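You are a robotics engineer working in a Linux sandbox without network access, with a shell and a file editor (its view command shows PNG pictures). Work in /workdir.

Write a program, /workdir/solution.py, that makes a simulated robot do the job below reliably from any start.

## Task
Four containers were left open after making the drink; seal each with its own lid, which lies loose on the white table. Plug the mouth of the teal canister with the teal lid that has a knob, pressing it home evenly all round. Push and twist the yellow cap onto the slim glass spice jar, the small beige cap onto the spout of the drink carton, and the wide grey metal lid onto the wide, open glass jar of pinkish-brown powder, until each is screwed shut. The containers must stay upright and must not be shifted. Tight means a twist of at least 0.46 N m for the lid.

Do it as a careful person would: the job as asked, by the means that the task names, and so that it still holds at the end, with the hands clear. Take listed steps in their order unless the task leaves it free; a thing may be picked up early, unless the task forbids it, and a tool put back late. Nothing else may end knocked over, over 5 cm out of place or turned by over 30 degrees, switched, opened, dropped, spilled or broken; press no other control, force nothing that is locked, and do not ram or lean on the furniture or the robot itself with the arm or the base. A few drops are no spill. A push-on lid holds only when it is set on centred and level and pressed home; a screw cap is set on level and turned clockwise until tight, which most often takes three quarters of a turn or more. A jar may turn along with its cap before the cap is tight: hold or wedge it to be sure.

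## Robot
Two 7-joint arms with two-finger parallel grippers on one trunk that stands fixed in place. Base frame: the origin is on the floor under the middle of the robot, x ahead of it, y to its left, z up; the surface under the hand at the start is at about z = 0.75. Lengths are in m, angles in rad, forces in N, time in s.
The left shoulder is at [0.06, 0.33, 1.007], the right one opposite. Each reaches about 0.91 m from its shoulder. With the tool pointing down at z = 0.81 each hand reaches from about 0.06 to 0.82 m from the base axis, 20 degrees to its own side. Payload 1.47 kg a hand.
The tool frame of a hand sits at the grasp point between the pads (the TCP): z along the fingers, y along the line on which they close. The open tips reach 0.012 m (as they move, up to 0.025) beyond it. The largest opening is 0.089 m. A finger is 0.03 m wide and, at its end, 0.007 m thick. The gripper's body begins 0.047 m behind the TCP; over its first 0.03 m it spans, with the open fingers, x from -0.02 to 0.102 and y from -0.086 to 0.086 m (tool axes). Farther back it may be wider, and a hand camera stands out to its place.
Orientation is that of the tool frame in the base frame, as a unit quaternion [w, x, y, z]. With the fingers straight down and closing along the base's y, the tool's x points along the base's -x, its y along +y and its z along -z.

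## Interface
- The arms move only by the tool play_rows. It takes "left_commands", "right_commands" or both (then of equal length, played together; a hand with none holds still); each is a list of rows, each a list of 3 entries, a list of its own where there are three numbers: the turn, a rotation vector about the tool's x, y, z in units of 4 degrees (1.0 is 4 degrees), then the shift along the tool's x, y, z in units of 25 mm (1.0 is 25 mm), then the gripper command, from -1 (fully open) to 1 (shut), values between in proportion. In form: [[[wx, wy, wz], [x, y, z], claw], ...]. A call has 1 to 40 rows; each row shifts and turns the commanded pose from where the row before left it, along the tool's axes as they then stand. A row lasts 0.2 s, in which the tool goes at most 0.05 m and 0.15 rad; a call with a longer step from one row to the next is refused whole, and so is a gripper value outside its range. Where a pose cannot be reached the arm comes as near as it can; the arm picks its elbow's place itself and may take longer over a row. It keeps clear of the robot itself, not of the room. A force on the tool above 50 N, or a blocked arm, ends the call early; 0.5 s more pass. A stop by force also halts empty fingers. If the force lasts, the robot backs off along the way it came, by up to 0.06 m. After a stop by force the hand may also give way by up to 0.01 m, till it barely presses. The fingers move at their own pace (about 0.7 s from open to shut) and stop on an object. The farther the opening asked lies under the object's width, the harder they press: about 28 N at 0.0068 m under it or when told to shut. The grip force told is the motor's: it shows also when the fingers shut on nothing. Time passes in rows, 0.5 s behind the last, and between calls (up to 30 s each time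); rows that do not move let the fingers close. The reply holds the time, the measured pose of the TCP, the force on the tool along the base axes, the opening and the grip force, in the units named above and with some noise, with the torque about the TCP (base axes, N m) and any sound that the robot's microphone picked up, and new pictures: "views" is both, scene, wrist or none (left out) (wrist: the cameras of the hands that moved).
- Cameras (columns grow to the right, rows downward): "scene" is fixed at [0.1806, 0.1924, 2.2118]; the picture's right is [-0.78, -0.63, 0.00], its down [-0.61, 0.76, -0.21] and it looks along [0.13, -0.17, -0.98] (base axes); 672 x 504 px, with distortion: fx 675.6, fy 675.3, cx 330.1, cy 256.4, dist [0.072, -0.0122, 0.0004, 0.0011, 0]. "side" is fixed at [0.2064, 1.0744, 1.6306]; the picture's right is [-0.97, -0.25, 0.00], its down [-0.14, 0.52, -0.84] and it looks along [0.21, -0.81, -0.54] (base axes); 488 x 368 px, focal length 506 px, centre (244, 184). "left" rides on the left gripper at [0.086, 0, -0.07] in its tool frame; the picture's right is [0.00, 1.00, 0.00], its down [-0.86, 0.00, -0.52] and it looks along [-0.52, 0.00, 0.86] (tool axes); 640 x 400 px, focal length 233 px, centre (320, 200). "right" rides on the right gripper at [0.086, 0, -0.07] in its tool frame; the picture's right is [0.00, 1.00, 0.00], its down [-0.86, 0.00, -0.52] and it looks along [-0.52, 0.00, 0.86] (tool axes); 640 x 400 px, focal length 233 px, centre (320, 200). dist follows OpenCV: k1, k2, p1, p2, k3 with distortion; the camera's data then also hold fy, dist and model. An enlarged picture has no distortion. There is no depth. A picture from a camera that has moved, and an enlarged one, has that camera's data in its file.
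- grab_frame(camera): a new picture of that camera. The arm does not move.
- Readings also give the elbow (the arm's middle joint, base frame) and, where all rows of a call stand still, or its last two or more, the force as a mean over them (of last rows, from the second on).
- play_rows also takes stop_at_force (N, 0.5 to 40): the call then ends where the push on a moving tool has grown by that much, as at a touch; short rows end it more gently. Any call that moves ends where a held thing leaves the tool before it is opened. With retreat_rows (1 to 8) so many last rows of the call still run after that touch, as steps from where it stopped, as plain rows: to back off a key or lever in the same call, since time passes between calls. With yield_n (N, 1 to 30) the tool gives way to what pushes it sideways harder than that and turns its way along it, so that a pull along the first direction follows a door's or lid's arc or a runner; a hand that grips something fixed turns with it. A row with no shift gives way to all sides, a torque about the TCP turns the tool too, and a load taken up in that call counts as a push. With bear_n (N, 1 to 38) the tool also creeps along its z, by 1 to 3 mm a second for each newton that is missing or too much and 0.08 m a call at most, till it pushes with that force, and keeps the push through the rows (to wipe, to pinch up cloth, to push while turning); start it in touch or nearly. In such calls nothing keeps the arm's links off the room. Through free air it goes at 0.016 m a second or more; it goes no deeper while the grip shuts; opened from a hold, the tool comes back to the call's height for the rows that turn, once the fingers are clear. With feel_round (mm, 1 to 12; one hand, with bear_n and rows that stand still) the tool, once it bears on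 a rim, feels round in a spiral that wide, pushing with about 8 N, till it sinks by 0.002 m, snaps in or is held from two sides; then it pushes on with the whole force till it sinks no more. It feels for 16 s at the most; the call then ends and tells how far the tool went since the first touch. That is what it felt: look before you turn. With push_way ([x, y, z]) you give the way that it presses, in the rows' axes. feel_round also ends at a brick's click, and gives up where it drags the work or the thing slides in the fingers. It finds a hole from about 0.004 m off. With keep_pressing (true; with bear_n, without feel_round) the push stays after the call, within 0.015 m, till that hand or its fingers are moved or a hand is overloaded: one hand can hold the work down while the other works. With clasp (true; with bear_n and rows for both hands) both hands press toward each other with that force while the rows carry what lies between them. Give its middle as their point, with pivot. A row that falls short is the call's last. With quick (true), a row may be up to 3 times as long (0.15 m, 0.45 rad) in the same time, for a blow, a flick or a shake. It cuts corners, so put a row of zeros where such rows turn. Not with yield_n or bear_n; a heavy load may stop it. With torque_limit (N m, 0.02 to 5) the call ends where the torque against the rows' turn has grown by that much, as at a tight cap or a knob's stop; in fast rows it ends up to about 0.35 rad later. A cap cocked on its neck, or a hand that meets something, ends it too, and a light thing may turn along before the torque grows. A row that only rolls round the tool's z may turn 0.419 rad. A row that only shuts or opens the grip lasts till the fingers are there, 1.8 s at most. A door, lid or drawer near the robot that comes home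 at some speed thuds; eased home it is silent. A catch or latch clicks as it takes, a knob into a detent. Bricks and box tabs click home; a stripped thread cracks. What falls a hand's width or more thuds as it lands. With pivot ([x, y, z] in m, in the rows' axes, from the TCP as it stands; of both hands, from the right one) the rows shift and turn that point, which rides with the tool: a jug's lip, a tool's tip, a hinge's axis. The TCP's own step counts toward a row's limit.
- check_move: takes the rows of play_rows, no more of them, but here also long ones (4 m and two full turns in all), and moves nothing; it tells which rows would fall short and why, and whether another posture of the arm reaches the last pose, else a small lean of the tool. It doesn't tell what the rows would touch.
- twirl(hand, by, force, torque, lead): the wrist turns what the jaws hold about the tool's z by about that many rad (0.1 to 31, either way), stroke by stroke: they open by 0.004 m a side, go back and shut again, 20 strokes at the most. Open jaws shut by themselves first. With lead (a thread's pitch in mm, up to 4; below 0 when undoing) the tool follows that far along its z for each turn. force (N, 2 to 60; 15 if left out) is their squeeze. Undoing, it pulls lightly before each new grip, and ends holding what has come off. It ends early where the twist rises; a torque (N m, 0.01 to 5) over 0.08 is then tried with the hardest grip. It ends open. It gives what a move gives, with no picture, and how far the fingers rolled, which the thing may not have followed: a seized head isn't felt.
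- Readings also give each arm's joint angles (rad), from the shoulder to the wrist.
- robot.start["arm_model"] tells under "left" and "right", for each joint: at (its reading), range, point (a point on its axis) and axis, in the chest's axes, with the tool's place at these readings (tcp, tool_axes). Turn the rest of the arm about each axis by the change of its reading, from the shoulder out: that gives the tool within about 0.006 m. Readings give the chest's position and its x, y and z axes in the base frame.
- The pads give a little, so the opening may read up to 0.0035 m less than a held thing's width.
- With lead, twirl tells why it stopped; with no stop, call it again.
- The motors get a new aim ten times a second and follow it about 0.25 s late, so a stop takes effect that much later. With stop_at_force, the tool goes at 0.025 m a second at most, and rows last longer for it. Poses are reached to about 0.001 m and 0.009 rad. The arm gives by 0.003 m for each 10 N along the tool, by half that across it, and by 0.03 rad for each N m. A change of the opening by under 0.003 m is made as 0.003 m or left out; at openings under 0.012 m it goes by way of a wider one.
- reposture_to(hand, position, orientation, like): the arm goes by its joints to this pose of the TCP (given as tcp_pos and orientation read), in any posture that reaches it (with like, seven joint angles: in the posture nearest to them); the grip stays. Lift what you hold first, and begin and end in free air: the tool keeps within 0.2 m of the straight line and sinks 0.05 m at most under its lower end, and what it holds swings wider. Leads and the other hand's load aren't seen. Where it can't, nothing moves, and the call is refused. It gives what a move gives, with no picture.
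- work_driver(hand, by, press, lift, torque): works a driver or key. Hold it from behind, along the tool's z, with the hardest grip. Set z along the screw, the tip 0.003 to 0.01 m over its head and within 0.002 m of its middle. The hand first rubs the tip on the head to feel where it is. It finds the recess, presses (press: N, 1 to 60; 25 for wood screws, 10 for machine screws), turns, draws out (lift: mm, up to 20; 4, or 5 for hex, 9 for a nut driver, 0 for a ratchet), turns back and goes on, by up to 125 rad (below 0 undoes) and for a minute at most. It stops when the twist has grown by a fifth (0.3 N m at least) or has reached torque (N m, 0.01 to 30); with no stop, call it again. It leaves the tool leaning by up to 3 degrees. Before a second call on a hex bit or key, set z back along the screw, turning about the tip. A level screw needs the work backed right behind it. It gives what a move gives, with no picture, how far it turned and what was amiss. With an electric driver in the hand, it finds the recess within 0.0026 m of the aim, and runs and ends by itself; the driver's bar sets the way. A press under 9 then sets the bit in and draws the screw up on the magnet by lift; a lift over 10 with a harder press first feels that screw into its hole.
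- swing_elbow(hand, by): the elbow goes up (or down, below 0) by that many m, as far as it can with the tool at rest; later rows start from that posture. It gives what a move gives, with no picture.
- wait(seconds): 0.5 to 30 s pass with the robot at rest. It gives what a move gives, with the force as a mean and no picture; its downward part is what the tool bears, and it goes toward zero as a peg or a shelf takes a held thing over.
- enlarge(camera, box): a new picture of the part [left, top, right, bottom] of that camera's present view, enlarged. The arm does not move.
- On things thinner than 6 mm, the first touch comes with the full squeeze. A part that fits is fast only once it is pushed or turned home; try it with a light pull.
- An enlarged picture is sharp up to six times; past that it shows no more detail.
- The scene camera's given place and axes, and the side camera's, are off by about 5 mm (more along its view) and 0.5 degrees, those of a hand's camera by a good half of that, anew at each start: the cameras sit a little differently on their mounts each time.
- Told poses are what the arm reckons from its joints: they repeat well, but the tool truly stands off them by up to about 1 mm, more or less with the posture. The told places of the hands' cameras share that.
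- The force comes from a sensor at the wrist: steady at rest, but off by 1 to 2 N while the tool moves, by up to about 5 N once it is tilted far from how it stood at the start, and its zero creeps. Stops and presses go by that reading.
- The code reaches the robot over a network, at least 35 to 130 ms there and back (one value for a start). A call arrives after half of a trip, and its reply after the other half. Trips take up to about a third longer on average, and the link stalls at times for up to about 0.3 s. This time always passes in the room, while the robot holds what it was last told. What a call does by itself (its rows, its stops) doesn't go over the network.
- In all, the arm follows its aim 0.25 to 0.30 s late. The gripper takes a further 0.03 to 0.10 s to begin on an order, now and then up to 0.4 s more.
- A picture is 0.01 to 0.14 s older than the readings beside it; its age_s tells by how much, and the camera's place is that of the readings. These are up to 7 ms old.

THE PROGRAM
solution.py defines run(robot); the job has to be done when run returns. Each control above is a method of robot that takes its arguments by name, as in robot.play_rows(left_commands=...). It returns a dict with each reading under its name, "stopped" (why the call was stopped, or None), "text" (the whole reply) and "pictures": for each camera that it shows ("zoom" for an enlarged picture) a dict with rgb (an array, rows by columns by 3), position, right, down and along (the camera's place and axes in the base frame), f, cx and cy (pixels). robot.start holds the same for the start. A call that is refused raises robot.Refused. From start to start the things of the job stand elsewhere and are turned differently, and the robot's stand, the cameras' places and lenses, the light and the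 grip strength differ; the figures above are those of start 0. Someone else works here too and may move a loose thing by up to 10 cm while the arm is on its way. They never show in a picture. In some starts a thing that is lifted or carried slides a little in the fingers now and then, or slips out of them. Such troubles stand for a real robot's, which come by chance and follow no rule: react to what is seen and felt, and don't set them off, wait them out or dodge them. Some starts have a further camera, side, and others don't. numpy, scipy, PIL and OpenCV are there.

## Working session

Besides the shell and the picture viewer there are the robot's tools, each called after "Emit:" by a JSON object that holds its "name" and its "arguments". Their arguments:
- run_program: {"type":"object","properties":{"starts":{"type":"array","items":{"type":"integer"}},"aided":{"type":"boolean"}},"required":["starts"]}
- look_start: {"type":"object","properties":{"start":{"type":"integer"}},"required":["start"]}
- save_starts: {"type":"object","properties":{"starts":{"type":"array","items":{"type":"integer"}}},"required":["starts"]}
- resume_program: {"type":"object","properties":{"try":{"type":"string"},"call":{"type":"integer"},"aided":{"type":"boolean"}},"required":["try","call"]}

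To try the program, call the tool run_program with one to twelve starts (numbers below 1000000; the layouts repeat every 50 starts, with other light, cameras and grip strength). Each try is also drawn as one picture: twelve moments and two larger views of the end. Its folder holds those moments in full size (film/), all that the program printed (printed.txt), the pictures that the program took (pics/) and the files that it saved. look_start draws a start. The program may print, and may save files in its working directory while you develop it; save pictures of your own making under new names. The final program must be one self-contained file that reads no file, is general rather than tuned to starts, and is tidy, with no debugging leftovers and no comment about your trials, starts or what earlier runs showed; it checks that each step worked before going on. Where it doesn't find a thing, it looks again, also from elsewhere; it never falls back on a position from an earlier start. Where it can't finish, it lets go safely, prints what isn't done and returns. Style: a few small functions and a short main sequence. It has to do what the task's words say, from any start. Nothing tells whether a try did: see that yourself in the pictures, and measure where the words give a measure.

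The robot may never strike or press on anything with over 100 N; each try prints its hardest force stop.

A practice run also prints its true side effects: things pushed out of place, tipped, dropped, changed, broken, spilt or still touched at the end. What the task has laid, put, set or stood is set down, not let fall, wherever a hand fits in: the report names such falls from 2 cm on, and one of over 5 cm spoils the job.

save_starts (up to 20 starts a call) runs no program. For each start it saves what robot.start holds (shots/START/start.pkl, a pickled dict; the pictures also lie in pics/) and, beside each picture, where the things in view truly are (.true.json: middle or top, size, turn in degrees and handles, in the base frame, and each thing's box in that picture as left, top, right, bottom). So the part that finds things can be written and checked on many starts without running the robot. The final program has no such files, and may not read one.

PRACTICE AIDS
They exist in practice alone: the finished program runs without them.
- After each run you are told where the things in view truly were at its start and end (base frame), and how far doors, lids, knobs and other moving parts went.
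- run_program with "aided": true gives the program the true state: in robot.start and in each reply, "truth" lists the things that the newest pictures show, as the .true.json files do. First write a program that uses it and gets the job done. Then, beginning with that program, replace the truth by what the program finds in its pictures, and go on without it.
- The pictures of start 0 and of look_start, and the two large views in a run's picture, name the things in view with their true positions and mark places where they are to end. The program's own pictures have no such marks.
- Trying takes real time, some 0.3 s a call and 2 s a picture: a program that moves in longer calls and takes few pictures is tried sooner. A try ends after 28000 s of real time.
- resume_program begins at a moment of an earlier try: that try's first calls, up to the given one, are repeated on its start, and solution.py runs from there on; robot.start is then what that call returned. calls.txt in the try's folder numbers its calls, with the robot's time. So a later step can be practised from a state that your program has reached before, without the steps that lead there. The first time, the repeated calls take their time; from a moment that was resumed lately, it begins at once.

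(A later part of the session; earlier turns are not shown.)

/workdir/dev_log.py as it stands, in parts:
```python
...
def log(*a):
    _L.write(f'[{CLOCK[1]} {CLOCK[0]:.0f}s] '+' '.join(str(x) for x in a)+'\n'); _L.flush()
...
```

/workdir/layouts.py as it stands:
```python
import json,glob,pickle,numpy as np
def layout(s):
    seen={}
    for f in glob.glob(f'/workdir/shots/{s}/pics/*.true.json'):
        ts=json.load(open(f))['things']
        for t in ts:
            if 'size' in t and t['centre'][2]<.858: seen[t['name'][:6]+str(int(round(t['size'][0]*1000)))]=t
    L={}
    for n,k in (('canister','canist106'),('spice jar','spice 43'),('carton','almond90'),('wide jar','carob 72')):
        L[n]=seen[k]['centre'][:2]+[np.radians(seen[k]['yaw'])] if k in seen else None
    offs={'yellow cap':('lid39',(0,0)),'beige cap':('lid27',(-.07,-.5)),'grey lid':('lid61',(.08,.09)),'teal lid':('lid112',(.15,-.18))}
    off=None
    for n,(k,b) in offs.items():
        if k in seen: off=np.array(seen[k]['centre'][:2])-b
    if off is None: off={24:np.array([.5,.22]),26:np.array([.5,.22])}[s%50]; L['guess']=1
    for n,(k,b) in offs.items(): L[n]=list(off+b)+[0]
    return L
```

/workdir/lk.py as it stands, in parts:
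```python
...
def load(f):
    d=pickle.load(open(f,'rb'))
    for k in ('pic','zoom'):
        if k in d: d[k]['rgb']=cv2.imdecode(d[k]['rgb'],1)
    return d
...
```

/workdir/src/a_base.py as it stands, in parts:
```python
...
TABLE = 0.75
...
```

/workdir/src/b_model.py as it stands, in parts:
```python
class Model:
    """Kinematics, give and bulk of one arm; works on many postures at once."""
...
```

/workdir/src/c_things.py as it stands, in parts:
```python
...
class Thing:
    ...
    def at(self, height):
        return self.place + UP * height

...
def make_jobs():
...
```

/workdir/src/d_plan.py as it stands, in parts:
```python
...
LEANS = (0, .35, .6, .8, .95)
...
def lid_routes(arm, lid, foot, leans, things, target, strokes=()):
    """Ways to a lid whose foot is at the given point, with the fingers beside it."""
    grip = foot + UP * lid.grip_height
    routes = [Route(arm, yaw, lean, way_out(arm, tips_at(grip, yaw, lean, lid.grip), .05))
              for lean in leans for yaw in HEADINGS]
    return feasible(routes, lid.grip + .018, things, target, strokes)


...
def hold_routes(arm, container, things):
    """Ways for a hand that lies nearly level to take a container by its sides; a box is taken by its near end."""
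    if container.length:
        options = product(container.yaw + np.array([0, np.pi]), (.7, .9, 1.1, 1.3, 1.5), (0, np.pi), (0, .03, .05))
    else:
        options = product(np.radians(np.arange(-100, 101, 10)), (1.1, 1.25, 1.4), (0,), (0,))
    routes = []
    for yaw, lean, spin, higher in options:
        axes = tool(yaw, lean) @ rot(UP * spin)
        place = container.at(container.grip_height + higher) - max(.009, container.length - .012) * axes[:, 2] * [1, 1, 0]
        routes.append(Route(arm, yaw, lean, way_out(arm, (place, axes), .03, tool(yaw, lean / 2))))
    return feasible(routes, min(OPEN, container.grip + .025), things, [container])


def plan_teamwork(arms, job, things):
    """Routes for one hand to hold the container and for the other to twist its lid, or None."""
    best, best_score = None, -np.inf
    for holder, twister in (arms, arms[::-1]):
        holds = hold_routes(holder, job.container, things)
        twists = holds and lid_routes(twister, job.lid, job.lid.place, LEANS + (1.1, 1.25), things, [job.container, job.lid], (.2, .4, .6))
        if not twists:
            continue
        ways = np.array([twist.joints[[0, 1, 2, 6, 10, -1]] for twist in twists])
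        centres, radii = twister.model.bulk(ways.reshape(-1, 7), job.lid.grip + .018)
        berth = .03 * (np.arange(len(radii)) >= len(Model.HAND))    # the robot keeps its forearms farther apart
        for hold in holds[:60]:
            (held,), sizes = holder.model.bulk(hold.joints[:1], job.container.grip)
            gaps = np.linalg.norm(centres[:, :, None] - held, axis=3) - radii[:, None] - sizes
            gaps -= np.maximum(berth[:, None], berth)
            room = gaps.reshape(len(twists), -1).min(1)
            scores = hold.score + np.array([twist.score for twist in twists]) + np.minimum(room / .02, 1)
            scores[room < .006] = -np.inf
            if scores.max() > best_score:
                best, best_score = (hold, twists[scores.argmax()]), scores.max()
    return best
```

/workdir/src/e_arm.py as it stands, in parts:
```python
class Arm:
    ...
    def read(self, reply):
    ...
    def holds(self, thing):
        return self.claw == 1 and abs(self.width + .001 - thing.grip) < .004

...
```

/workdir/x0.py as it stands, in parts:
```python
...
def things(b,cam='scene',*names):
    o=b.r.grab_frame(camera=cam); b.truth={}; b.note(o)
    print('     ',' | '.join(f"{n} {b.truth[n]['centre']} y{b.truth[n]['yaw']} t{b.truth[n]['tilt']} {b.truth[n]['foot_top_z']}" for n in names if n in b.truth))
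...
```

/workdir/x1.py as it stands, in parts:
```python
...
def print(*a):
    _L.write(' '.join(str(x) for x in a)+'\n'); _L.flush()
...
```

```bash
cd /workdir
cat > sm2.py <<'E'
import sys,glob,re
res={}
for d in sorted(sum((glob.glob(f'/workdir/runs/{a}_*') for a in sys.argv[1:]),[])):
    txt=open(d+'/log.txt').read(); 
    if 'left the tool' in txt and d.endswith(('12','15')): continue
    rel0=None; ly=-90
    for l in txt.split('\n'):
        l=re.sub(r'^\[\d+ \d+s\] *','',l)
        m=re.match(r'plan_carry \w y(\d+) .*\| \w y(\d+)',l)
        if m: dy=int(m[2])-int(m[1])
        m=re.match(r'TROUBLE.*grey \[.*\] y(-?\d+)',l)
        if m: ly=int(m[1])
        m=re.match(r'set_on (\w+) .* y(-?\d+)',l)
        if m: name=m[1]; rel0=(ly if name=='wide' else -90)+dy-int(m[2]); row=[]; res.setdefault(name,[]).append((d[14:],row))
        m=re.match(r'(twist|tighten_pressed).* rel (\d+)',l)
        if m and rel0 is not None:
            t=re.search(r'(\S+)\] \w{4} \[',l); row.append(f"{(rel0-int(m[2]))%360}"+(f':{t[1]}' if t else 'P'))
for n,r in res.items():
    if n!='cani': print(n,' | '.join(a.replace('_start','/')[1:]+' '+' '.join(b) for a,b in r))
E
python sm2.py 036 040; grep -h "in hand" runs/036_start{12,29}/log.txt | sed 's/.*hand//' | tr '\n' ' '
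```

```text
spic 36/0 245:0.08 264:0.66 | 36/10 241:0.08 255:0.58 | 36/12 243:0.02 256:0.57 | 36/13 243:0.08 256:0.56 | 36/22 243:0.08 257:0.58 | 36/24 243:0.04 257:0.59 | 36/26 242:0.09 250P | 36/29 241:0.0 251:[0.53 | 36/30 245:0.04 258:0.57 | 36/4 243:0.09 257:0.58 | 36/59 244:0.09 251P | 36/65 162:0.25 186P
cart 36/0 250:0.15 270:0.6 | 36/10 253:0.2 266:0.54 | 36/12 244:0.13 | 36/13 249:0.12 271:0.59 | 36/22 253:0.19 270:0.54 | 36/24 252:0.13 270:0.55 | 36/26 240:0.15 | 36/29 251:0.16 272:0.58 | 36/30 251:0.16 270:0.58 | 36/4 250:0.17 270:0.61 | 36/59 249:0.15 266:0.22 | 36/65 250:0.16 270:0.71
wide 36/0 244:0.13 256P | 36/10 245:0.15 256P | 36/12 246:0.13 256P | 36/13 246:0.16 257P | 36/22 245:0.15 257P | 36/24 247:0.1 256P | 36/26 245:0.17 256P | 36/29 250:-0.07 257P | 36/30 247:0.15 257P | 36/4 245:0.19 255P | 36/59 246:0.14 257P | 36/65 258:0.2 268P | 40/24 249:0.07 258P | 40/29 249:0.08 255P | 40/30 248:0.13 256P | 40/59 248:0.08 257P | 40/65 243:0.16 250P
 [ 1.2523 -1.3087  0.9007] tilt 4  [-1.2931 -0.1717  0.1857] tilt 2  [-0.0396  0.3914 -0.9712] tilt 1  [-1.0764 -0.0736  0.2862] tilt 0  [-0.4666  1.3855  0.4011] tilt 0  [-0.6664  0.3287 -0.2323] tilt 0  [-1.0474 -0.2294  2.5041] tilt 0  [-4.2039 -1.0723  0.1166] tilt 6 
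```

```bash
cd /workdir
python - <<'E'
def sub(f,a,b):
    s=open(f).read(); assert s.count(a)==1,(f,a,s.count(a)); open(f,'w').write(s.replace(a,b))
f='/workdir/src/d_plan.py'
sub(f,'''product(np.radians(np.arange(-100, 101, 10)), (1.1, 1.25, 1.4), (0,), (0,))''','''product(np.radians(np.arange(-140, 141, 10)), (.95, 1.1, 1.25, 1.4), (0,), (-.012, 0, .012))''')
sub(f,'''        for hold in holds[:60]:''','''        for hold in holds[::len(holds) // 150 + 1]:''')
E
cat > q7.py <<'E'
import sys,time
exec(''.join(open(f'src/{n}.py').read() for n in ('a_base','b_model','c_things','d_plan')))
from layouts import *
class A:
    def __init__(s,st,n): s.name=n; s.model=Model(st,n); s.barred=[]
for s,k in ((20,1),(26,1),(15,1),(1,1),(12,1),(10,2),(26,2)):
    d=glob.glob(f'runs/03[65]_start{s}/survey_01.pkl')
    st=pickle.load(open(f'shots/{s}/start.pkl','rb')); arms=[A(st,'left'),A(st,'right')]; L=layout(s)
    jobs=make_jobs(); things=[t for j in jobs for t in (j.lid,j.container)]
    for t in things:
        t.place=np.r_[L[t.name][:2],TABLE]; t.yaw=L[t.name][2]
        if d: T=pickle.load(open(d[0],'rb'))['truth']; t.place[:2]=T[t.name]['centre'][:2]
    for j in jobs[:k+1]: j.lid.place=j.container.at(j.seat)
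    j=jobs[k]; t0=time.time(); print(s,k,[(t.name[:4],*np.round(t.place[:2],2).tolist()) for t in things[1::2]+things[6:7]])
    for a in arms:
        H=hold_routes(a,j.container,things); T=lid_routes(a,j.lid,j.lid.place,LEANS+(1.1,1.25),things,[j.container,j.lid],(.2,.4,.6))
        print('  ',a.name,'holds',len(H),sorted({round(np.degrees(h.yaw)) for h in H}),sorted({h.lean for h in H}),'twists',len(T),sorted({h.lean for h in T}))
    r=plan_teamwork(arms,j,things); print('  ',r and [(x.arm.name,round(np.degrees(x.yaw)),x.lean,round(x.score,2),round(x.poses[0][0][2],3)) for x in r],round(time.time()-t0))
E
python q7.py | cut -c1-230
```

```text
20 1 [('cani', 0.59, 0.07), ('spic', 0.67, 0.23), ('cart', 0.57, -0.15), ('wide', 0.8, 0.3), ('grey', 0.68, 0.35)]
   left holds 164 [-90, -80, -70, -60, -50, -40, -30, -20, -10, 0] [0.95, 1.1, 1.25, 1.4] twists 304 [0, 0.35, 0.6, 0.8, 0.95, 1.1, 1.25]
   right holds 6 [-10, 0] [0.95, 1.1] twists 15 [0.6, 0.8, 0.95]
   [('left', -90, 1.4, np.float64(-0.42), np.float64(0.807)), ('right', 70, 0.6, np.float64(0.53), np.float64(0.866))] 2
26 1 [('cani', 0.46, 0.02), ('spic', 0.73, 0.21), ('cart', 0.39, -0.26), ('wide', 0.79, 0.34), ('grey', 0.66, 0.31)]
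   left holds 119 [-50, -40, -30, -20, -10, 0, 10, 20, 30, 40] [0.95, 1.1, 1.25, 1.4] twists 260 [0, 0.35, 0.6, 0.8, 0.95, 1.1, 1.25]
   right holds 0 [] [] twists 17 [0.8, 0.95]
   [('left', -50, 1.4, np.float64(-0.58), np.float64(0.807)), ('right', 70, 0.95, np.float64(-0.37), np.float64(0.864))] 2
15 1 [('cani', 0.38, -0.03), ('spic', 0.85, 0.17), ('cart', 0.45, -0.37), ('wide', 0.73, 0.16), ('grey', 0.66, 0.31)]
   left holds 0 [] [] twists 101 [0.6, 0.8, 0.95, 1.1]
   right holds 0 [] [] twists 0 []
   None 1
1 1 [('cani', 0.41, 0.21), ('spic', 0.42, 0.1), ('cart', 0.34, -0.15), ('wide', 0.76, 0.26), ('grey', 0.63, 0.36)]
   left holds 54 [20, 30, 40, 50] [0.95, 1.1, 1.25, 1.4] twists 94 [0, 0.35, 0.6, 0.8, 0.95, 1.1]
   right holds 60 [20, 30, 40, 120, 130, 140] [0.95, 1.1, 1.25, 1.4] twists 139 [0, 0.35, 0.6, 0.8, 0.95, 1.1, 1.25]
   [('left', 20, 1.4, np.float64(-0.46), np.float64(0.807)), ('right', 140, 1.1, np.float64(0.68), np.float64(0.862))] 3
12 1 [('cani', 0.44, -0.02), ('spic', 0.64, -0.05), ('cart', 0.74, -0.12), ('wide', 0.9, 0.25), ('grey', 0.63, 0.35)]
   left holds 128 [-110, -100, -90, -80, -70, -60, -50, 40] [0.95, 1.1, 1.25, 1.4] twists 140 [0, 0.35, 0.6, 0.8, 0.95, 1.1, 1.25]
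   right holds 32 [-60, 40, 50] [0.95, 1.1, 1.25] twists 115 [0, 0.35, 0.6, 0.8, 0.95, 1.1, 1.25]
   [('right', 50, 1.25, np.float64(-0.28), np.float64(0.807)), ('left', 270, 1.25, np.float64(0.65), np.float64(0.86))] 4
10 2 [('cani', 0.38, -0.02), ('spic', 0.53, 0.15), ('cart', 0.35, -0.33), ('wide', 0.69, 0.32), ('grey', 0.6, 0.31)]
   left holds 0 [] [] twists 107 [0.35, 0.6, 0.8, 0.95, 1.1, 1.25]
   right holds 12 [-177] [0.7, 0.9] twists 465 [0, 0.35, 0.6, 0.8, 0.95, 1.1, 1.25]
   None 1
26 2 [('cani', 0.46, 0.02), ('spic', 0.73, 0.21), ('cart', 0.39, -0.26), ('wide', 0.79, 0.34), ('grey', 0.66, 0.31)]
   left holds 0 [] [] twists 147 [0.35, 0.6, 0.8, 0.95, 1.1, 1.25]
   right holds 3 [186] [0.7] twists 467 [0, 0.35, 0.6, 0.8, 0.95, 1.1, 1.25]
   None 1
```

```bash
cd /workdir && cat lk.py | head -20; python - <<'E'
import pickle,cv2,numpy as np
d=pickle.load(open('/workdir/runs/036_start13/survey_01.pkl','rb'))
dec=lambda p:cv2.imdecode(p['rgb'],1)[...,::-1]
v=d['views']; print({k:x for k,x in v[0]['tiles'][4].items() if k!='rgb'},v[0]['width'])
cv2.imwrite('/workdir/v/a.png',np.vstack([np.hstack([dec(v[0]['pic']),dec(v[1]['pic'])]),np.hstack([dec(v[2]['pic']),dec(v[0]['tiles'][4])])]))
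E
```

```text
import pickle,cv2,numpy as np,sys,glob
def load(f):
    d=pickle.load(open(f,'rb'))
    for k in ('pic','zoom'):
        if k in d: d[k]['rgb']=cv2.imdecode(d[k]['rgb'],1)
    return d
if __name__=='__main__':
    ims=[]
    for f in sys.argv[3:]:
        d=load(f); z=d['zoom']['rgb']; print(f[-11:],d['what'],d['name'],z.shape,round(d['zoom']['f']),end=' | ')
        h,w=z.shape[:2]; s=min(h,w); z=z[(h-s)//2:(h+s)//2,(w-s)//2:(w+s)//2]
        ims.append(cv2.resize(z[...,::-1],(300,300),interpolation=cv2.INTER_AREA))
    c=int(sys.argv[2]); ims+=[ims[0]*0]*(-len(ims)%c)
    cv2.imwrite(sys.argv[1],np.vstack([np.hstack(ims[i:i+c]) for i in range(0,len(ims),c)]))
{'position': array([0.4419, 0.1996, 1.303 ]), 'right': array([-6.0e-04, -1.0e+00,  2.4e-03]), 'down': array([-9.991e-01,  7.000e-04,  4.170e-02]), 'along': array([-0.0417, -0.0024, -0.9991]), 'f': 465.4, 'cx': 320.0, 'cy': 20.0, 'age_s': 0.041} 0.0888
```

View /workdir/v/a.png

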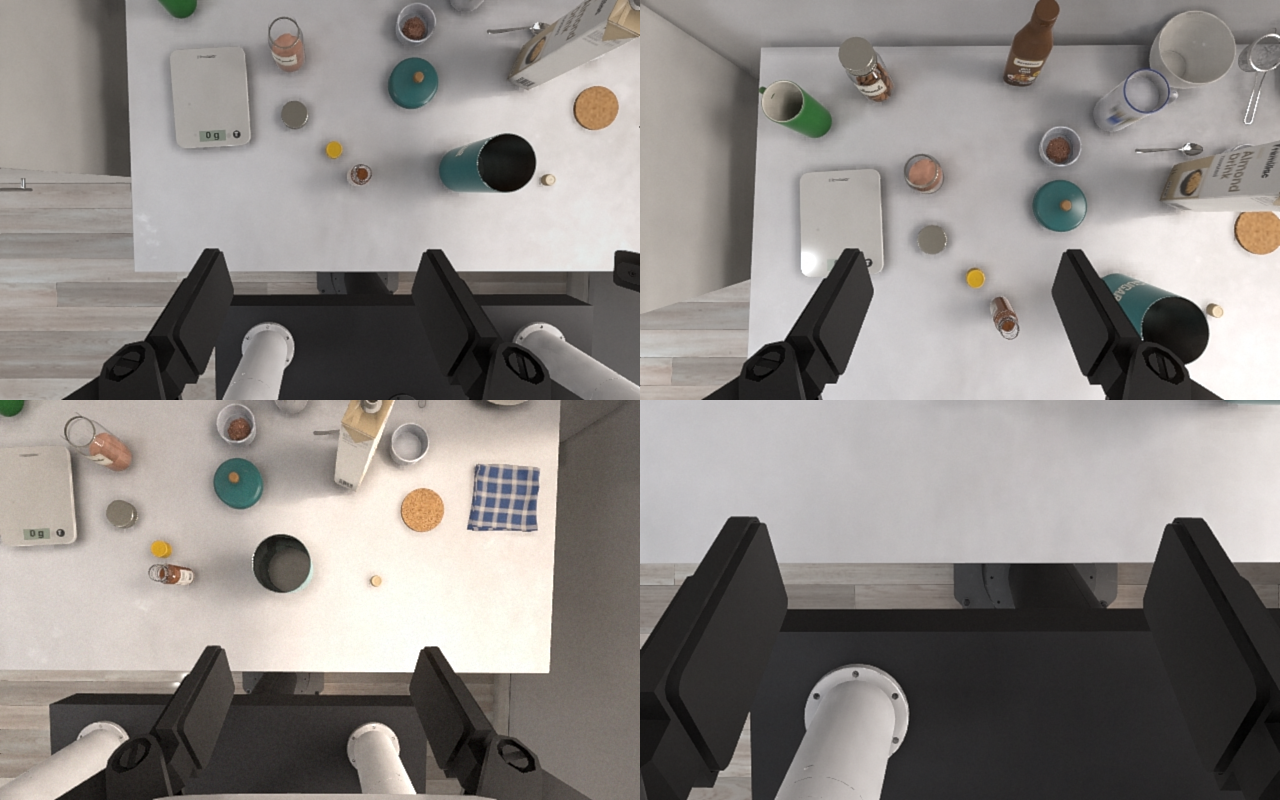

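```bash
cd /workdir && python lk.py v/a.png 6 $(ls runs/036_start13/look_*.pkl | sed -n '1,11p;20,38p') | sed 's/look_//g; s/.pkl//g; s/(400, 640, 3)//g' | cut -c1-1200
```

```text
02 loc teal lid  551 | 03 loc teal lid  410 | 04 loc canister  646 | 05 held teal lid  346 | 06 loc teal lid  416 | 07 loc yellow cap  970 | 08 loc yellow cap  690 | 09 loc spice jar  940 | 10 held yellow cap  532 | 11 loc spice jar  940 | 12 held yellow cap  541 | 23 loc carton  585 | 24 held beige cap  665 | 25 loc beige cap  886 | 26 yaw carton  441 | 27 loc beige cap  1178 | 28 loc beige cap  1178 | 29 loc beige cap  895 | 30 loc grey lid  796 | 31 loc grey lid  600 | 32 loc wide jar  739 | 33 held grey lid  445 | 34 loc grey lid  589 | 
```

View /workdir/v/a.png

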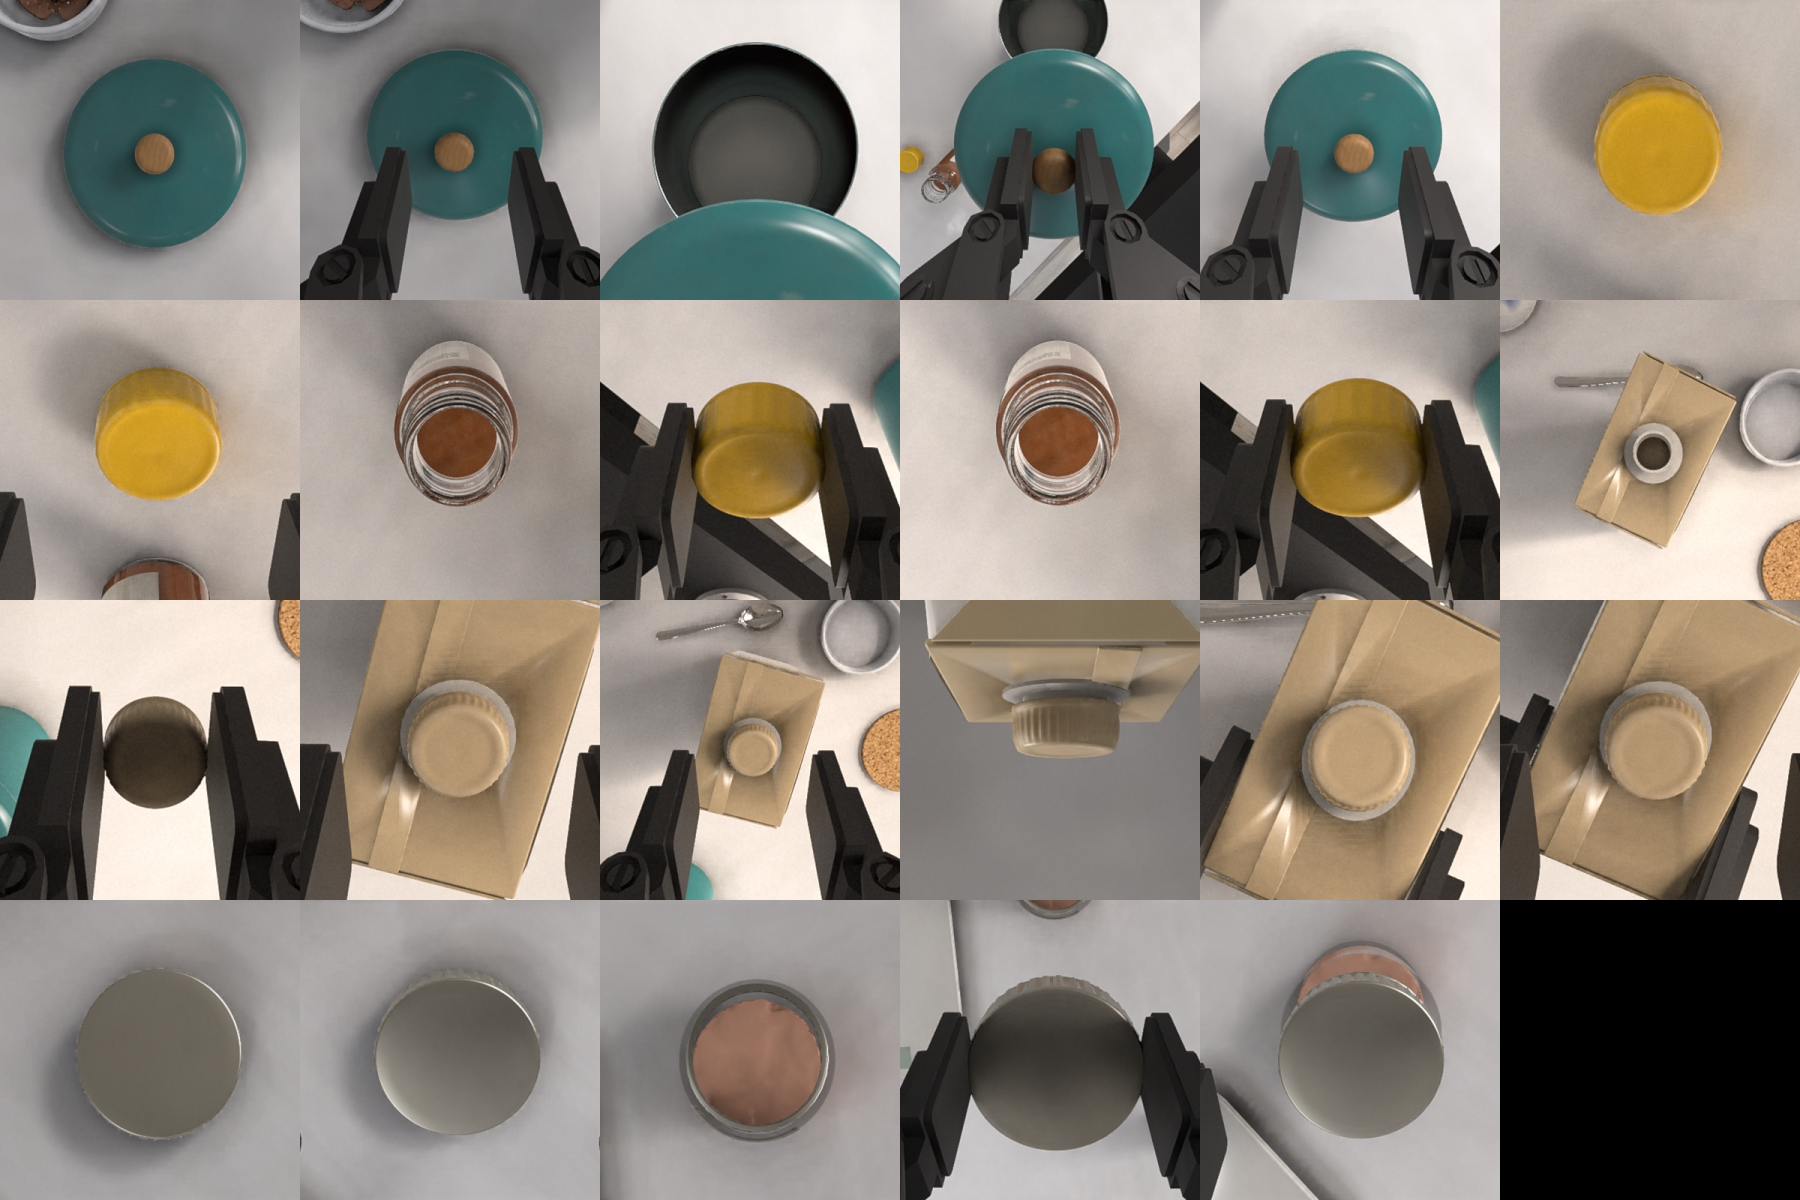

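```bash
cd /workdir && cat > src/f1_view.py <<'E'
class View:
    """A picture and its camera; tells what is seen at points of the room."""

    def __init__(self, picture, offset=0.0, blur=1.2):
        self.place = picture["position"] + offset
        self.axes = np.array([picture["right"], picture["down"], picture["along"]])
        self.focus, self.centre = picture["f"], np.array([picture["cx"], picture["cy"]]) - .5
        image = cv2.GaussianBlur(picture["rgb"].astype(np.float32), (0, 0), blur)
        self.colours = image / np.percentile(image, 75, axis=(0, 1)).astype(np.float32)
        across, down = (cv2.Sobel(self.colours, -1, *way, scale=blur / 8) for way in ((1, 0), (0, 1)))
        self.slopes = np.dstack([(a * b).sum(2) for a, b in ((across, across), (across, down), (down, down))])

    def pixels(self, points):
        local = (points - self.place) @ self.axes.T
        return self.centre + self.focus * local[..., :2] / np.maximum(local[..., 2:], .001)

    def sample(self, layer, pixels):
        """A layer's values at the pixels; NaN outside the picture."""
        flat = pixels.reshape(-1, 2).astype(np.float32)
        sheet = np.resize(flat, (len(flat) // 1000 + 1, 1000, 2))
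        values = cv2.remap(layer, sheet, None, cv2.INTER_LINEAR, borderValue=(np.nan,) * 3)
        return values.reshape(-1, 3)[:len(flat)].reshape(pixels.shape[:-1] + (3,))

    def edge(self, points, tangents):
        """How clearly an edge runs through each point along its tangent, up to 1."""
        pixels = self.pixels(points)
        along = self.pixels(points + .0005 * tangents) - pixels
        u, v = np.moveaxis(along / (np.linalg.norm(along, axis=-1, keepdims=True) + 1e-9), -1, 0)
        uu, uv, vv = np.moveaxis(self.sample(self.slopes, pixels), -1, 0)
        crossing = np.sqrt(np.abs(v * v * uu - 2 * u * v * uv + u * u * vv))
        running = np.sqrt(np.abs(u * u * uu + 2 * u * v * uv + v * v * vv))
        return np.nan_to_num((crossing - running) / (crossing + .06))


def best_fit(score, spans, steps):
    """The values within plus and minus the spans that score highest, and that score; a grid, then finer ones."""
    best, steps = np.zeros(len(spans)), np.array(steps, float)
    counts = np.ceil(np.array(spans) / steps)
    for _ in range(5):
        grid = best + steps * np.array(list(product(*(np.arange(-count, count + 1) for count in counts))))
        scores = np.concatenate([score(part) for part in np.array_split(grid, len(grid) // 2000 + 1)])
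        best, steps, counts = grid[scores.argmax()], steps / 2, np.full(len(spans), 3)
    return best, scores.max()


E
cat > vl.py <<'E'
import sys,pickle,glob,time
for n in ('a_base','b_model','c_things','f1_view'): exec(open(f'/workdir/src/{n}.py').read())
np.set_printoptions(precision=2,suppress=True,linewidth=200)
def dec(p): p=dict(p); p['rgb']=cv2.imdecode(p['rgb'],1); return p
def ld(f): return pickle.load(open(f,'rb'))
RUNS=sorted(glob.glob('/workdir/runs/03[56]_*')+glob.glob('/workdir/runs/040_*'))
E
cat > v1.py <<'E'
from vl import *
def outline(w,tip=.012,xt=.015,xb=-.015,yi=0,yo=.007):
    P,T,K=[],[],[]
    for s in (-1,1):
        for k,(a,b) in enumerate((([xt,.0015,tip],[xt,.0055,tip]),([.011,yi,tip],[-.011,yi,tip]),([xb,yi,tip-.005],[xb,yi,-.015]),([xt,yo,tip-.003],[xt,yo,-.002]))):
            a,b=((np.array(p)+[0,w/2,0])*[1,s,1] for p in (a,b)); P.append(np.linspace(a,b,10)); T.append(np.tile((b-a)/np.linalg.norm(b-a),(10,1))); K+=[k]*10
    return np.vstack(P),np.vstack(T),np.array(K)
ims=[];R=[]
for r in RUNS[:16]:
    d=ld(r+'/survey_01.pkl')
    for v in d['views'][1::2]:
        P,T,K=outline(v['width']); p,A=v['pose']; P=p+P@A.T; T=T@A.T; vs=[View(dec(t)) for t in v['tiles'][2:4]]
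        def sc(o): return sum(x.edge(P-(o@A.T)[:,None],T).mean(1) for x in vs)
        o,s=best_fit(sc,[.006]*3,[.0005]*3)
        res=[]
        for k in range(4):
            m=K==k; n=np.array([[.6,0,.8],[0,1,0],[0,1,0],[0,1,0]][k])*np.c_[np.ones(20),np.repeat([-1,1],10),np.ones(20)]@A.T
            e=np.arange(-2,2,.02)/1000; res.append(e[sum(x.edge(P[m]-A@o+e[:,None,None]*n,T[m]).mean(1) for x in vs).argmax()]*1000)
        told=(v['pic']['position']-p)@A-[.086,0,-.07]
        R.append(np.r_[o*1000,told*1000,s,res])
        if len(ims)<2:
            row=[]
            for x,t in zip(vs,v['tiles'][2:4]):
                im=dec(t)['rgb'][...,::-1].copy(); im=cv2.resize(im,None,fx=2,fy=2)
                for u in x.pixels(P-A@o): cv2.circle(im,(int(u[0]*2+1),int(u[1]*2+1)),1,(0,0,255),-1)
                row.append(im)
            ims.append(np.hstack([row[0][150:600,680:1030],row[1][150:600,250:600]]))
R=np.array(R); print(R[:6]); print(R.mean(0),R.std(0),R.min(0),sep='\n'); cv2.imwrite('v/a.png',np.hstack(ims))
E
python v1.py
```

```text
[[-1.97  0.03 -3.31  1.41  0.14  0.59  0.81 -0.18 -0.28  0.    0.14]
 [-5.25  4.47  2.62 -0.47 -1.69  1.22  0.8  -0.06 -0.32  0.04  0.18]
 [ 1.69  3.25  0.72 -0.15 -1.1   0.34  0.81 -0.22 -0.2  -0.02  0.14]
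 [-0.38 -0.28  1.94 -2.24  0.36  0.16  0.78 -0.12 -0.28 -0.02  0.26]
 [-0.78  1.59  1.   -0.3   0.54  0.24  0.82 -0.02 -0.28 -0.04  0.18]
 [-1.19 -2.31  3.16  0.3   1.11  0.44  0.83 -0.12 -0.28 -0.04  0.22]]
[-0.61  0.54  2.49 -0.23 -0.09  0.43  0.76 -0.15 -0.26 -0.04  0.24]
[2.1  1.86 2.75 0.99 0.89 0.72 0.13 0.1  0.1  0.11 0.19]
[-5.81 -2.31 -4.22 -2.29 -1.69 -0.85  0.36 -0.4  -0.58 -0.56  0.06]
```

View /workdir/v/a.png

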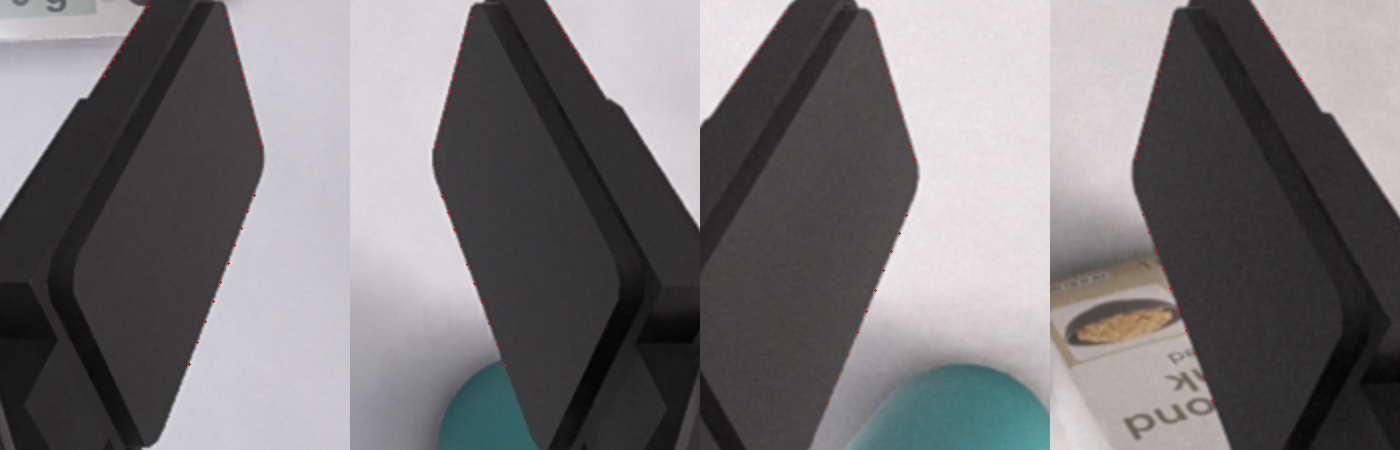

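```bash
cd /workdir; wc -l src/*.py; cat src/a_base.py src/c_things.py src/f1_view.py; cat vl.py v1.py
```

```text
   67 src/a_base.py
   67 src/b_model.py
   47 src/c_things.py
  160 src/d_plan.py
  142 src/e_arm.py
   45 src/f1_view.py
  250 src/g_steps.py
  778 total
"""Seals the canister, the spice jar, the carton and the wide jar, each with its own lid."""
from dataclasses import dataclass
from itertools import product

import cv2
import numpy as np
from scipy.optimize import least_squares
from scipy.spatial.transform import Rotation

TABLE = 0.75
UP = np.array([0.0, 0.0, 1.0])
POLE = np.array([-0.07, 0.0])       # the upright between the arms
OPEN = 0.089        # widest opening of the jaws
TRAVEL = 1.11       # height of the TCP on the way between places
TIGHT = 0.46        # twist that a screwed lid needs, N m


class Trouble(Exception):
    """A step did not work out; the hands are free to try it again."""


def rot(vector):
    return Rotation.from_rotvec(vector).as_matrix()


def rotvec(matrix):
    return Rotation.from_matrix(matrix).as_rotvec()


def tool(yaw, lean):
    """Tool axes: fingers down, then leaning toward the heading yaw, camera on top."""
    return rot(UP * yaw) @ rot([0, -lean, 0]) @ np.diag([1.0, -1.0, -1.0])


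def reach(width):
    """How far the finger tips stand beyond the TCP at an opening."""
    return np.interp(width, [0, .015, .027, .045, .061, .075, OPEN], [.0242, .0253, .025, .0235, .021, .017, .012])


def tips_at(point, yaw, lean, width, centred=True):
    """The pose with the lowest edge of the finger tips at a point; centred, the pads' middle is brought nearer it."""
    axes = tool(yaw, lean)
    short = centred * np.interp(lean, [0, .7, 1.3], [.015, 0, -.006]) * np.array([np.cos(yaw), np.sin(yaw), 0])
    return point - short + axes @ [.015, 0, -reach(width)], axes


def turned(pose, centre, angle):
    """A pose turned clockwise about the upright line through centre."""
    turn = rot(-UP * angle)
    return centre + turn @ (pose[0] - centre), turn @ pose[1]


def shifted(pose, by):
    return pose[0] + by, pose[1]


def near(pose, other):
    return np.linalg.norm(pose[0] - other[0]) < .05 and np.linalg.norm(pose[1] - other[1]) < .4


def between(start, end, step=.04, turn=.14):
    """Poses along the straight way from start (left out) to end."""
    shift, swing = end[0] - start[0], rotvec(end[1] @ start[1].T)
    count = int(max(np.linalg.norm(shift) / step, np.linalg.norm(swing) / turn)) + 1
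    return [(start[0] + shift * i / count, rot(swing * i / count) @ start[1]) for i in range(1, count + 1)]


@dataclass(eq=False)
class Thing:
    """A lid or a container: an upright body of known size, at the place where it was last seen."""
    name: str
    radius: float
    height: float
    grip: float             # width between the pads when it is held
    grip_height: float      # height over its foot of the finger tips (lids) or the TCP (containers)
    length: float = 0       # of a box, half its long side; radius is then half its short one
    place: np.ndarray = None
    yaw: float = 0

    def at(self, height):
        return self.place + UP * height

    def distance(self, points):
        """From points to the thing's outside."""
        x, y, z = np.moveaxis((points - self.place) @ rot(UP * self.yaw), -1, 0)
        if self.length:
            beside = np.hypot(np.maximum(np.abs(x) - self.length, 0), np.maximum(np.abs(y) - self.radius, 0))
        else:
            beside = np.maximum(np.hypot(x, y) - self.radius, 0)
        return np.hypot(beside, np.maximum(z - self.height, 0))


@dataclass
class Job:
    lid: Thing
    container: Thing
    seat: float             # height of the lid's foot over the table when it is home
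    screwed: bool = True
    origin: np.ndarray = None       # where the container stood before it was touched
    placed: bool = False    # the lid is on its container
    turned: float = 0       # how far it has been turned there, rad
    snug: bool = False      # it has been run down its thread
    done: bool = False


def make_jobs():
    return [
        Job(Thing("teal lid", .056, .044, .021, .029), Thing("canister", .053, .135, 0, 0), .121, False),
        Job(Thing("yellow cap", .0195, .018, .039, .002), Thing("spice jar", .0215, .1, .043, .045), .086),
        Job(Thing("beige cap", .0135, .011, .027, .002), Thing("carton", .0305, .203, .061, .12, .045), .1955),
        Job(Thing("grey lid", .0305, .015, .061, .002), Thing("wide jar", .036, .103, .072, .045), .0915),
    ]


class View:
    """A picture and its camera; tells what is seen at points of the room."""

    def __init__(self, picture, offset=0.0, blur=1.2):
        self.place = picture["position"] + offset
        self.axes = np.array([picture["right"], picture["down"], picture["along"]])
        self.focus, self.centre = picture["f"], np.array([picture["cx"], picture["cy"]]) - .5
        image = cv2.GaussianBlur(picture["rgb"].astype(np.float32), (0, 0), blur)
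        self.colours = image / np.percentile(image, 75, axis=(0, 1)).astype(np.float32)
        across, down = (cv2.Sobel(self.colours, -1, *way, scale=blur / 8) for way in ((1, 0), (0, 1)))
        self.slopes = np.dstack([(a * b).sum(2) for a, b in ((across, across), (across, down), (down, down))])

    def pixels(self, points):
        local = (points - self.place) @ self.axes.T
        return self.centre + self.focus * local[..., :2] / np.maximum(local[..., 2:], .001)

    def sample(self, layer, pixels):
        """A layer's values at the pixels; NaN outside the picture."""
        flat = pixels.reshape(-1, 2).astype(np.float32)
        sheet = np.resize(flat, (len(flat) // 1000 + 1, 1000, 2))
        values = cv2.remap(layer, sheet, None, cv2.INTER_LINEAR, borderValue=(np.nan,) * 3)
        return values.reshape(-1, 3)[:len(flat)].reshape(pixels.shape[:-1] + (3,))

    def edge(self, points, tangents):
        """How clearly an edge runs through each point along its tangent, up to 1."""
        pixels = self.pixels(points)
        along = self.pixels(points + .0005 * tangents) - pixels
        u, v = np.moveaxis(along / (np.linalg.norm(along, axis=-1, keepdims=True) + 1e-9), -1, 0)
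        uu, uv, vv = np.moveaxis(self.sample(self.slopes, pixels), -1, 0)
        crossing = np.sqrt(np.abs(v * v * uu - 2 * u * v * uv + u * u * vv))
        running = np.sqrt(np.abs(u * u * uu + 2 * u * v * uv + v * v * vv))
        return np.nan_to_num((crossing - running) / (crossing + .06))


def best_fit(score, spans, steps):
    """The values within plus and minus the spans that score highest, and that score; a grid, then finer ones."""
    best, steps = np.zeros(len(spans)), np.array(steps, float)
    counts = np.ceil(np.array(spans) / steps)
    for _ in range(5):
        grid = best + steps * np.array(list(product(*(np.arange(-count, count + 1) for count in counts))))
        scores = np.concatenate([score(part) for part in np.array_split(grid, len(grid) // 2000 + 1)])
        best, steps, counts = grid[scores.argmax()], steps / 2, np.full(len(spans), 3)
    return best, scores.max()


import sys,pickle,glob,time
for n in ('a_base','b_model','c_things','f1_view'): exec(open(f'/workdir/src/{n}.py').read())
np.set_printoptions(precision=2,suppress=True,linewidth=200)
def dec(p): p=dict(p); p['rgb']=cv2.imdecode(p['rgb'],1); return p
def ld(f): return pickle.load(open(f,'rb'))
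RUNS=sorted(glob.glob('/workdir/runs/03[56]_*')+glob.glob('/workdir/runs/040_*'))
from vl import *
def outline(w,tip=.012,xt=.015,xb=-.015,yi=0,yo=.007):
    P,T,K=[],[],[]
    for s in (-1,1):
        for k,(a,b) in enumerate((([xt,.0015,tip],[xt,.0055,tip]),([.011,yi,tip],[-.011,yi,tip]),([xb,yi,tip-.005],[xb,yi,-.015]),([xt,yo,tip-.003],[xt,yo,-.002]))):
            a,b=((np.array(p)+[0,w/2,0])*[1,s,1] for p in (a,b)); P.append(np.linspace(a,b,10)); T.append(np.tile((b-a)/np.linalg.norm(b-a),(10,1))); K+=[k]*10
    return np.vstack(P),np.vstack(T),np.array(K)
ims=[];R=[]
for r in RUNS[:16]:
    d=ld(r+'/survey_01.pkl')
    for v in d['views'][1::2]:
        P,T,K=outline(v['width']); p,A=v['pose']; P=p+P@A.T; T=T@A.T; vs=[View(dec(t)) for t in v['tiles'][2:4]]
        def sc(o): return sum(x.edge(P-(o@A.T)[:,None],T).mean(1) for x in vs)
        o,s=best_fit(sc,[.006]*3,[.0005]*3)
        res=[]
        for k in range(4):
            m=K==k; n=np.array([[.6,0,.8],[0,1,0],[0,1,0],[0,1,0]][k])*np.c_[np.ones(20),np.repeat([-1,1],10),np.ones(20)]@A.T
            e=np.arange(-2,2,.02)/1000; res.append(e[sum(x.edge(P[m]-A@o+e[:,None,None]*n,T[m]).mean(1) for x in vs).argmax()]*1000)
        told=(v['pic']['position']-p)@A-[.086,0,-.07]
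        R.append(np.r_[o*1000,told*1000,s,res])
        if len(ims)<2:
            row=[]
            for x,t in zip(vs,v['tiles'][2:4]):
                im=dec(t)['rgb'][...,::-1].copy(); im=cv2.resize(im,None,fx=2,fy=2)
                for u in x.pixels(P-A@o): cv2.circle(im,(int(u[0]*2+1),int(u[1]*2+1)),1,(0,0,255),-1)
                row.append(im)
            ims.append(np.hstack([row[0][150:600,680:1030],row[1][150:600,250:600]]))
R=np.array(R); print(R[:6]); print(R.mean(0),R.std(0),R.min(0),sep='\n'); cv2.imwrite('v/a.png',np.hstack(ims))
```

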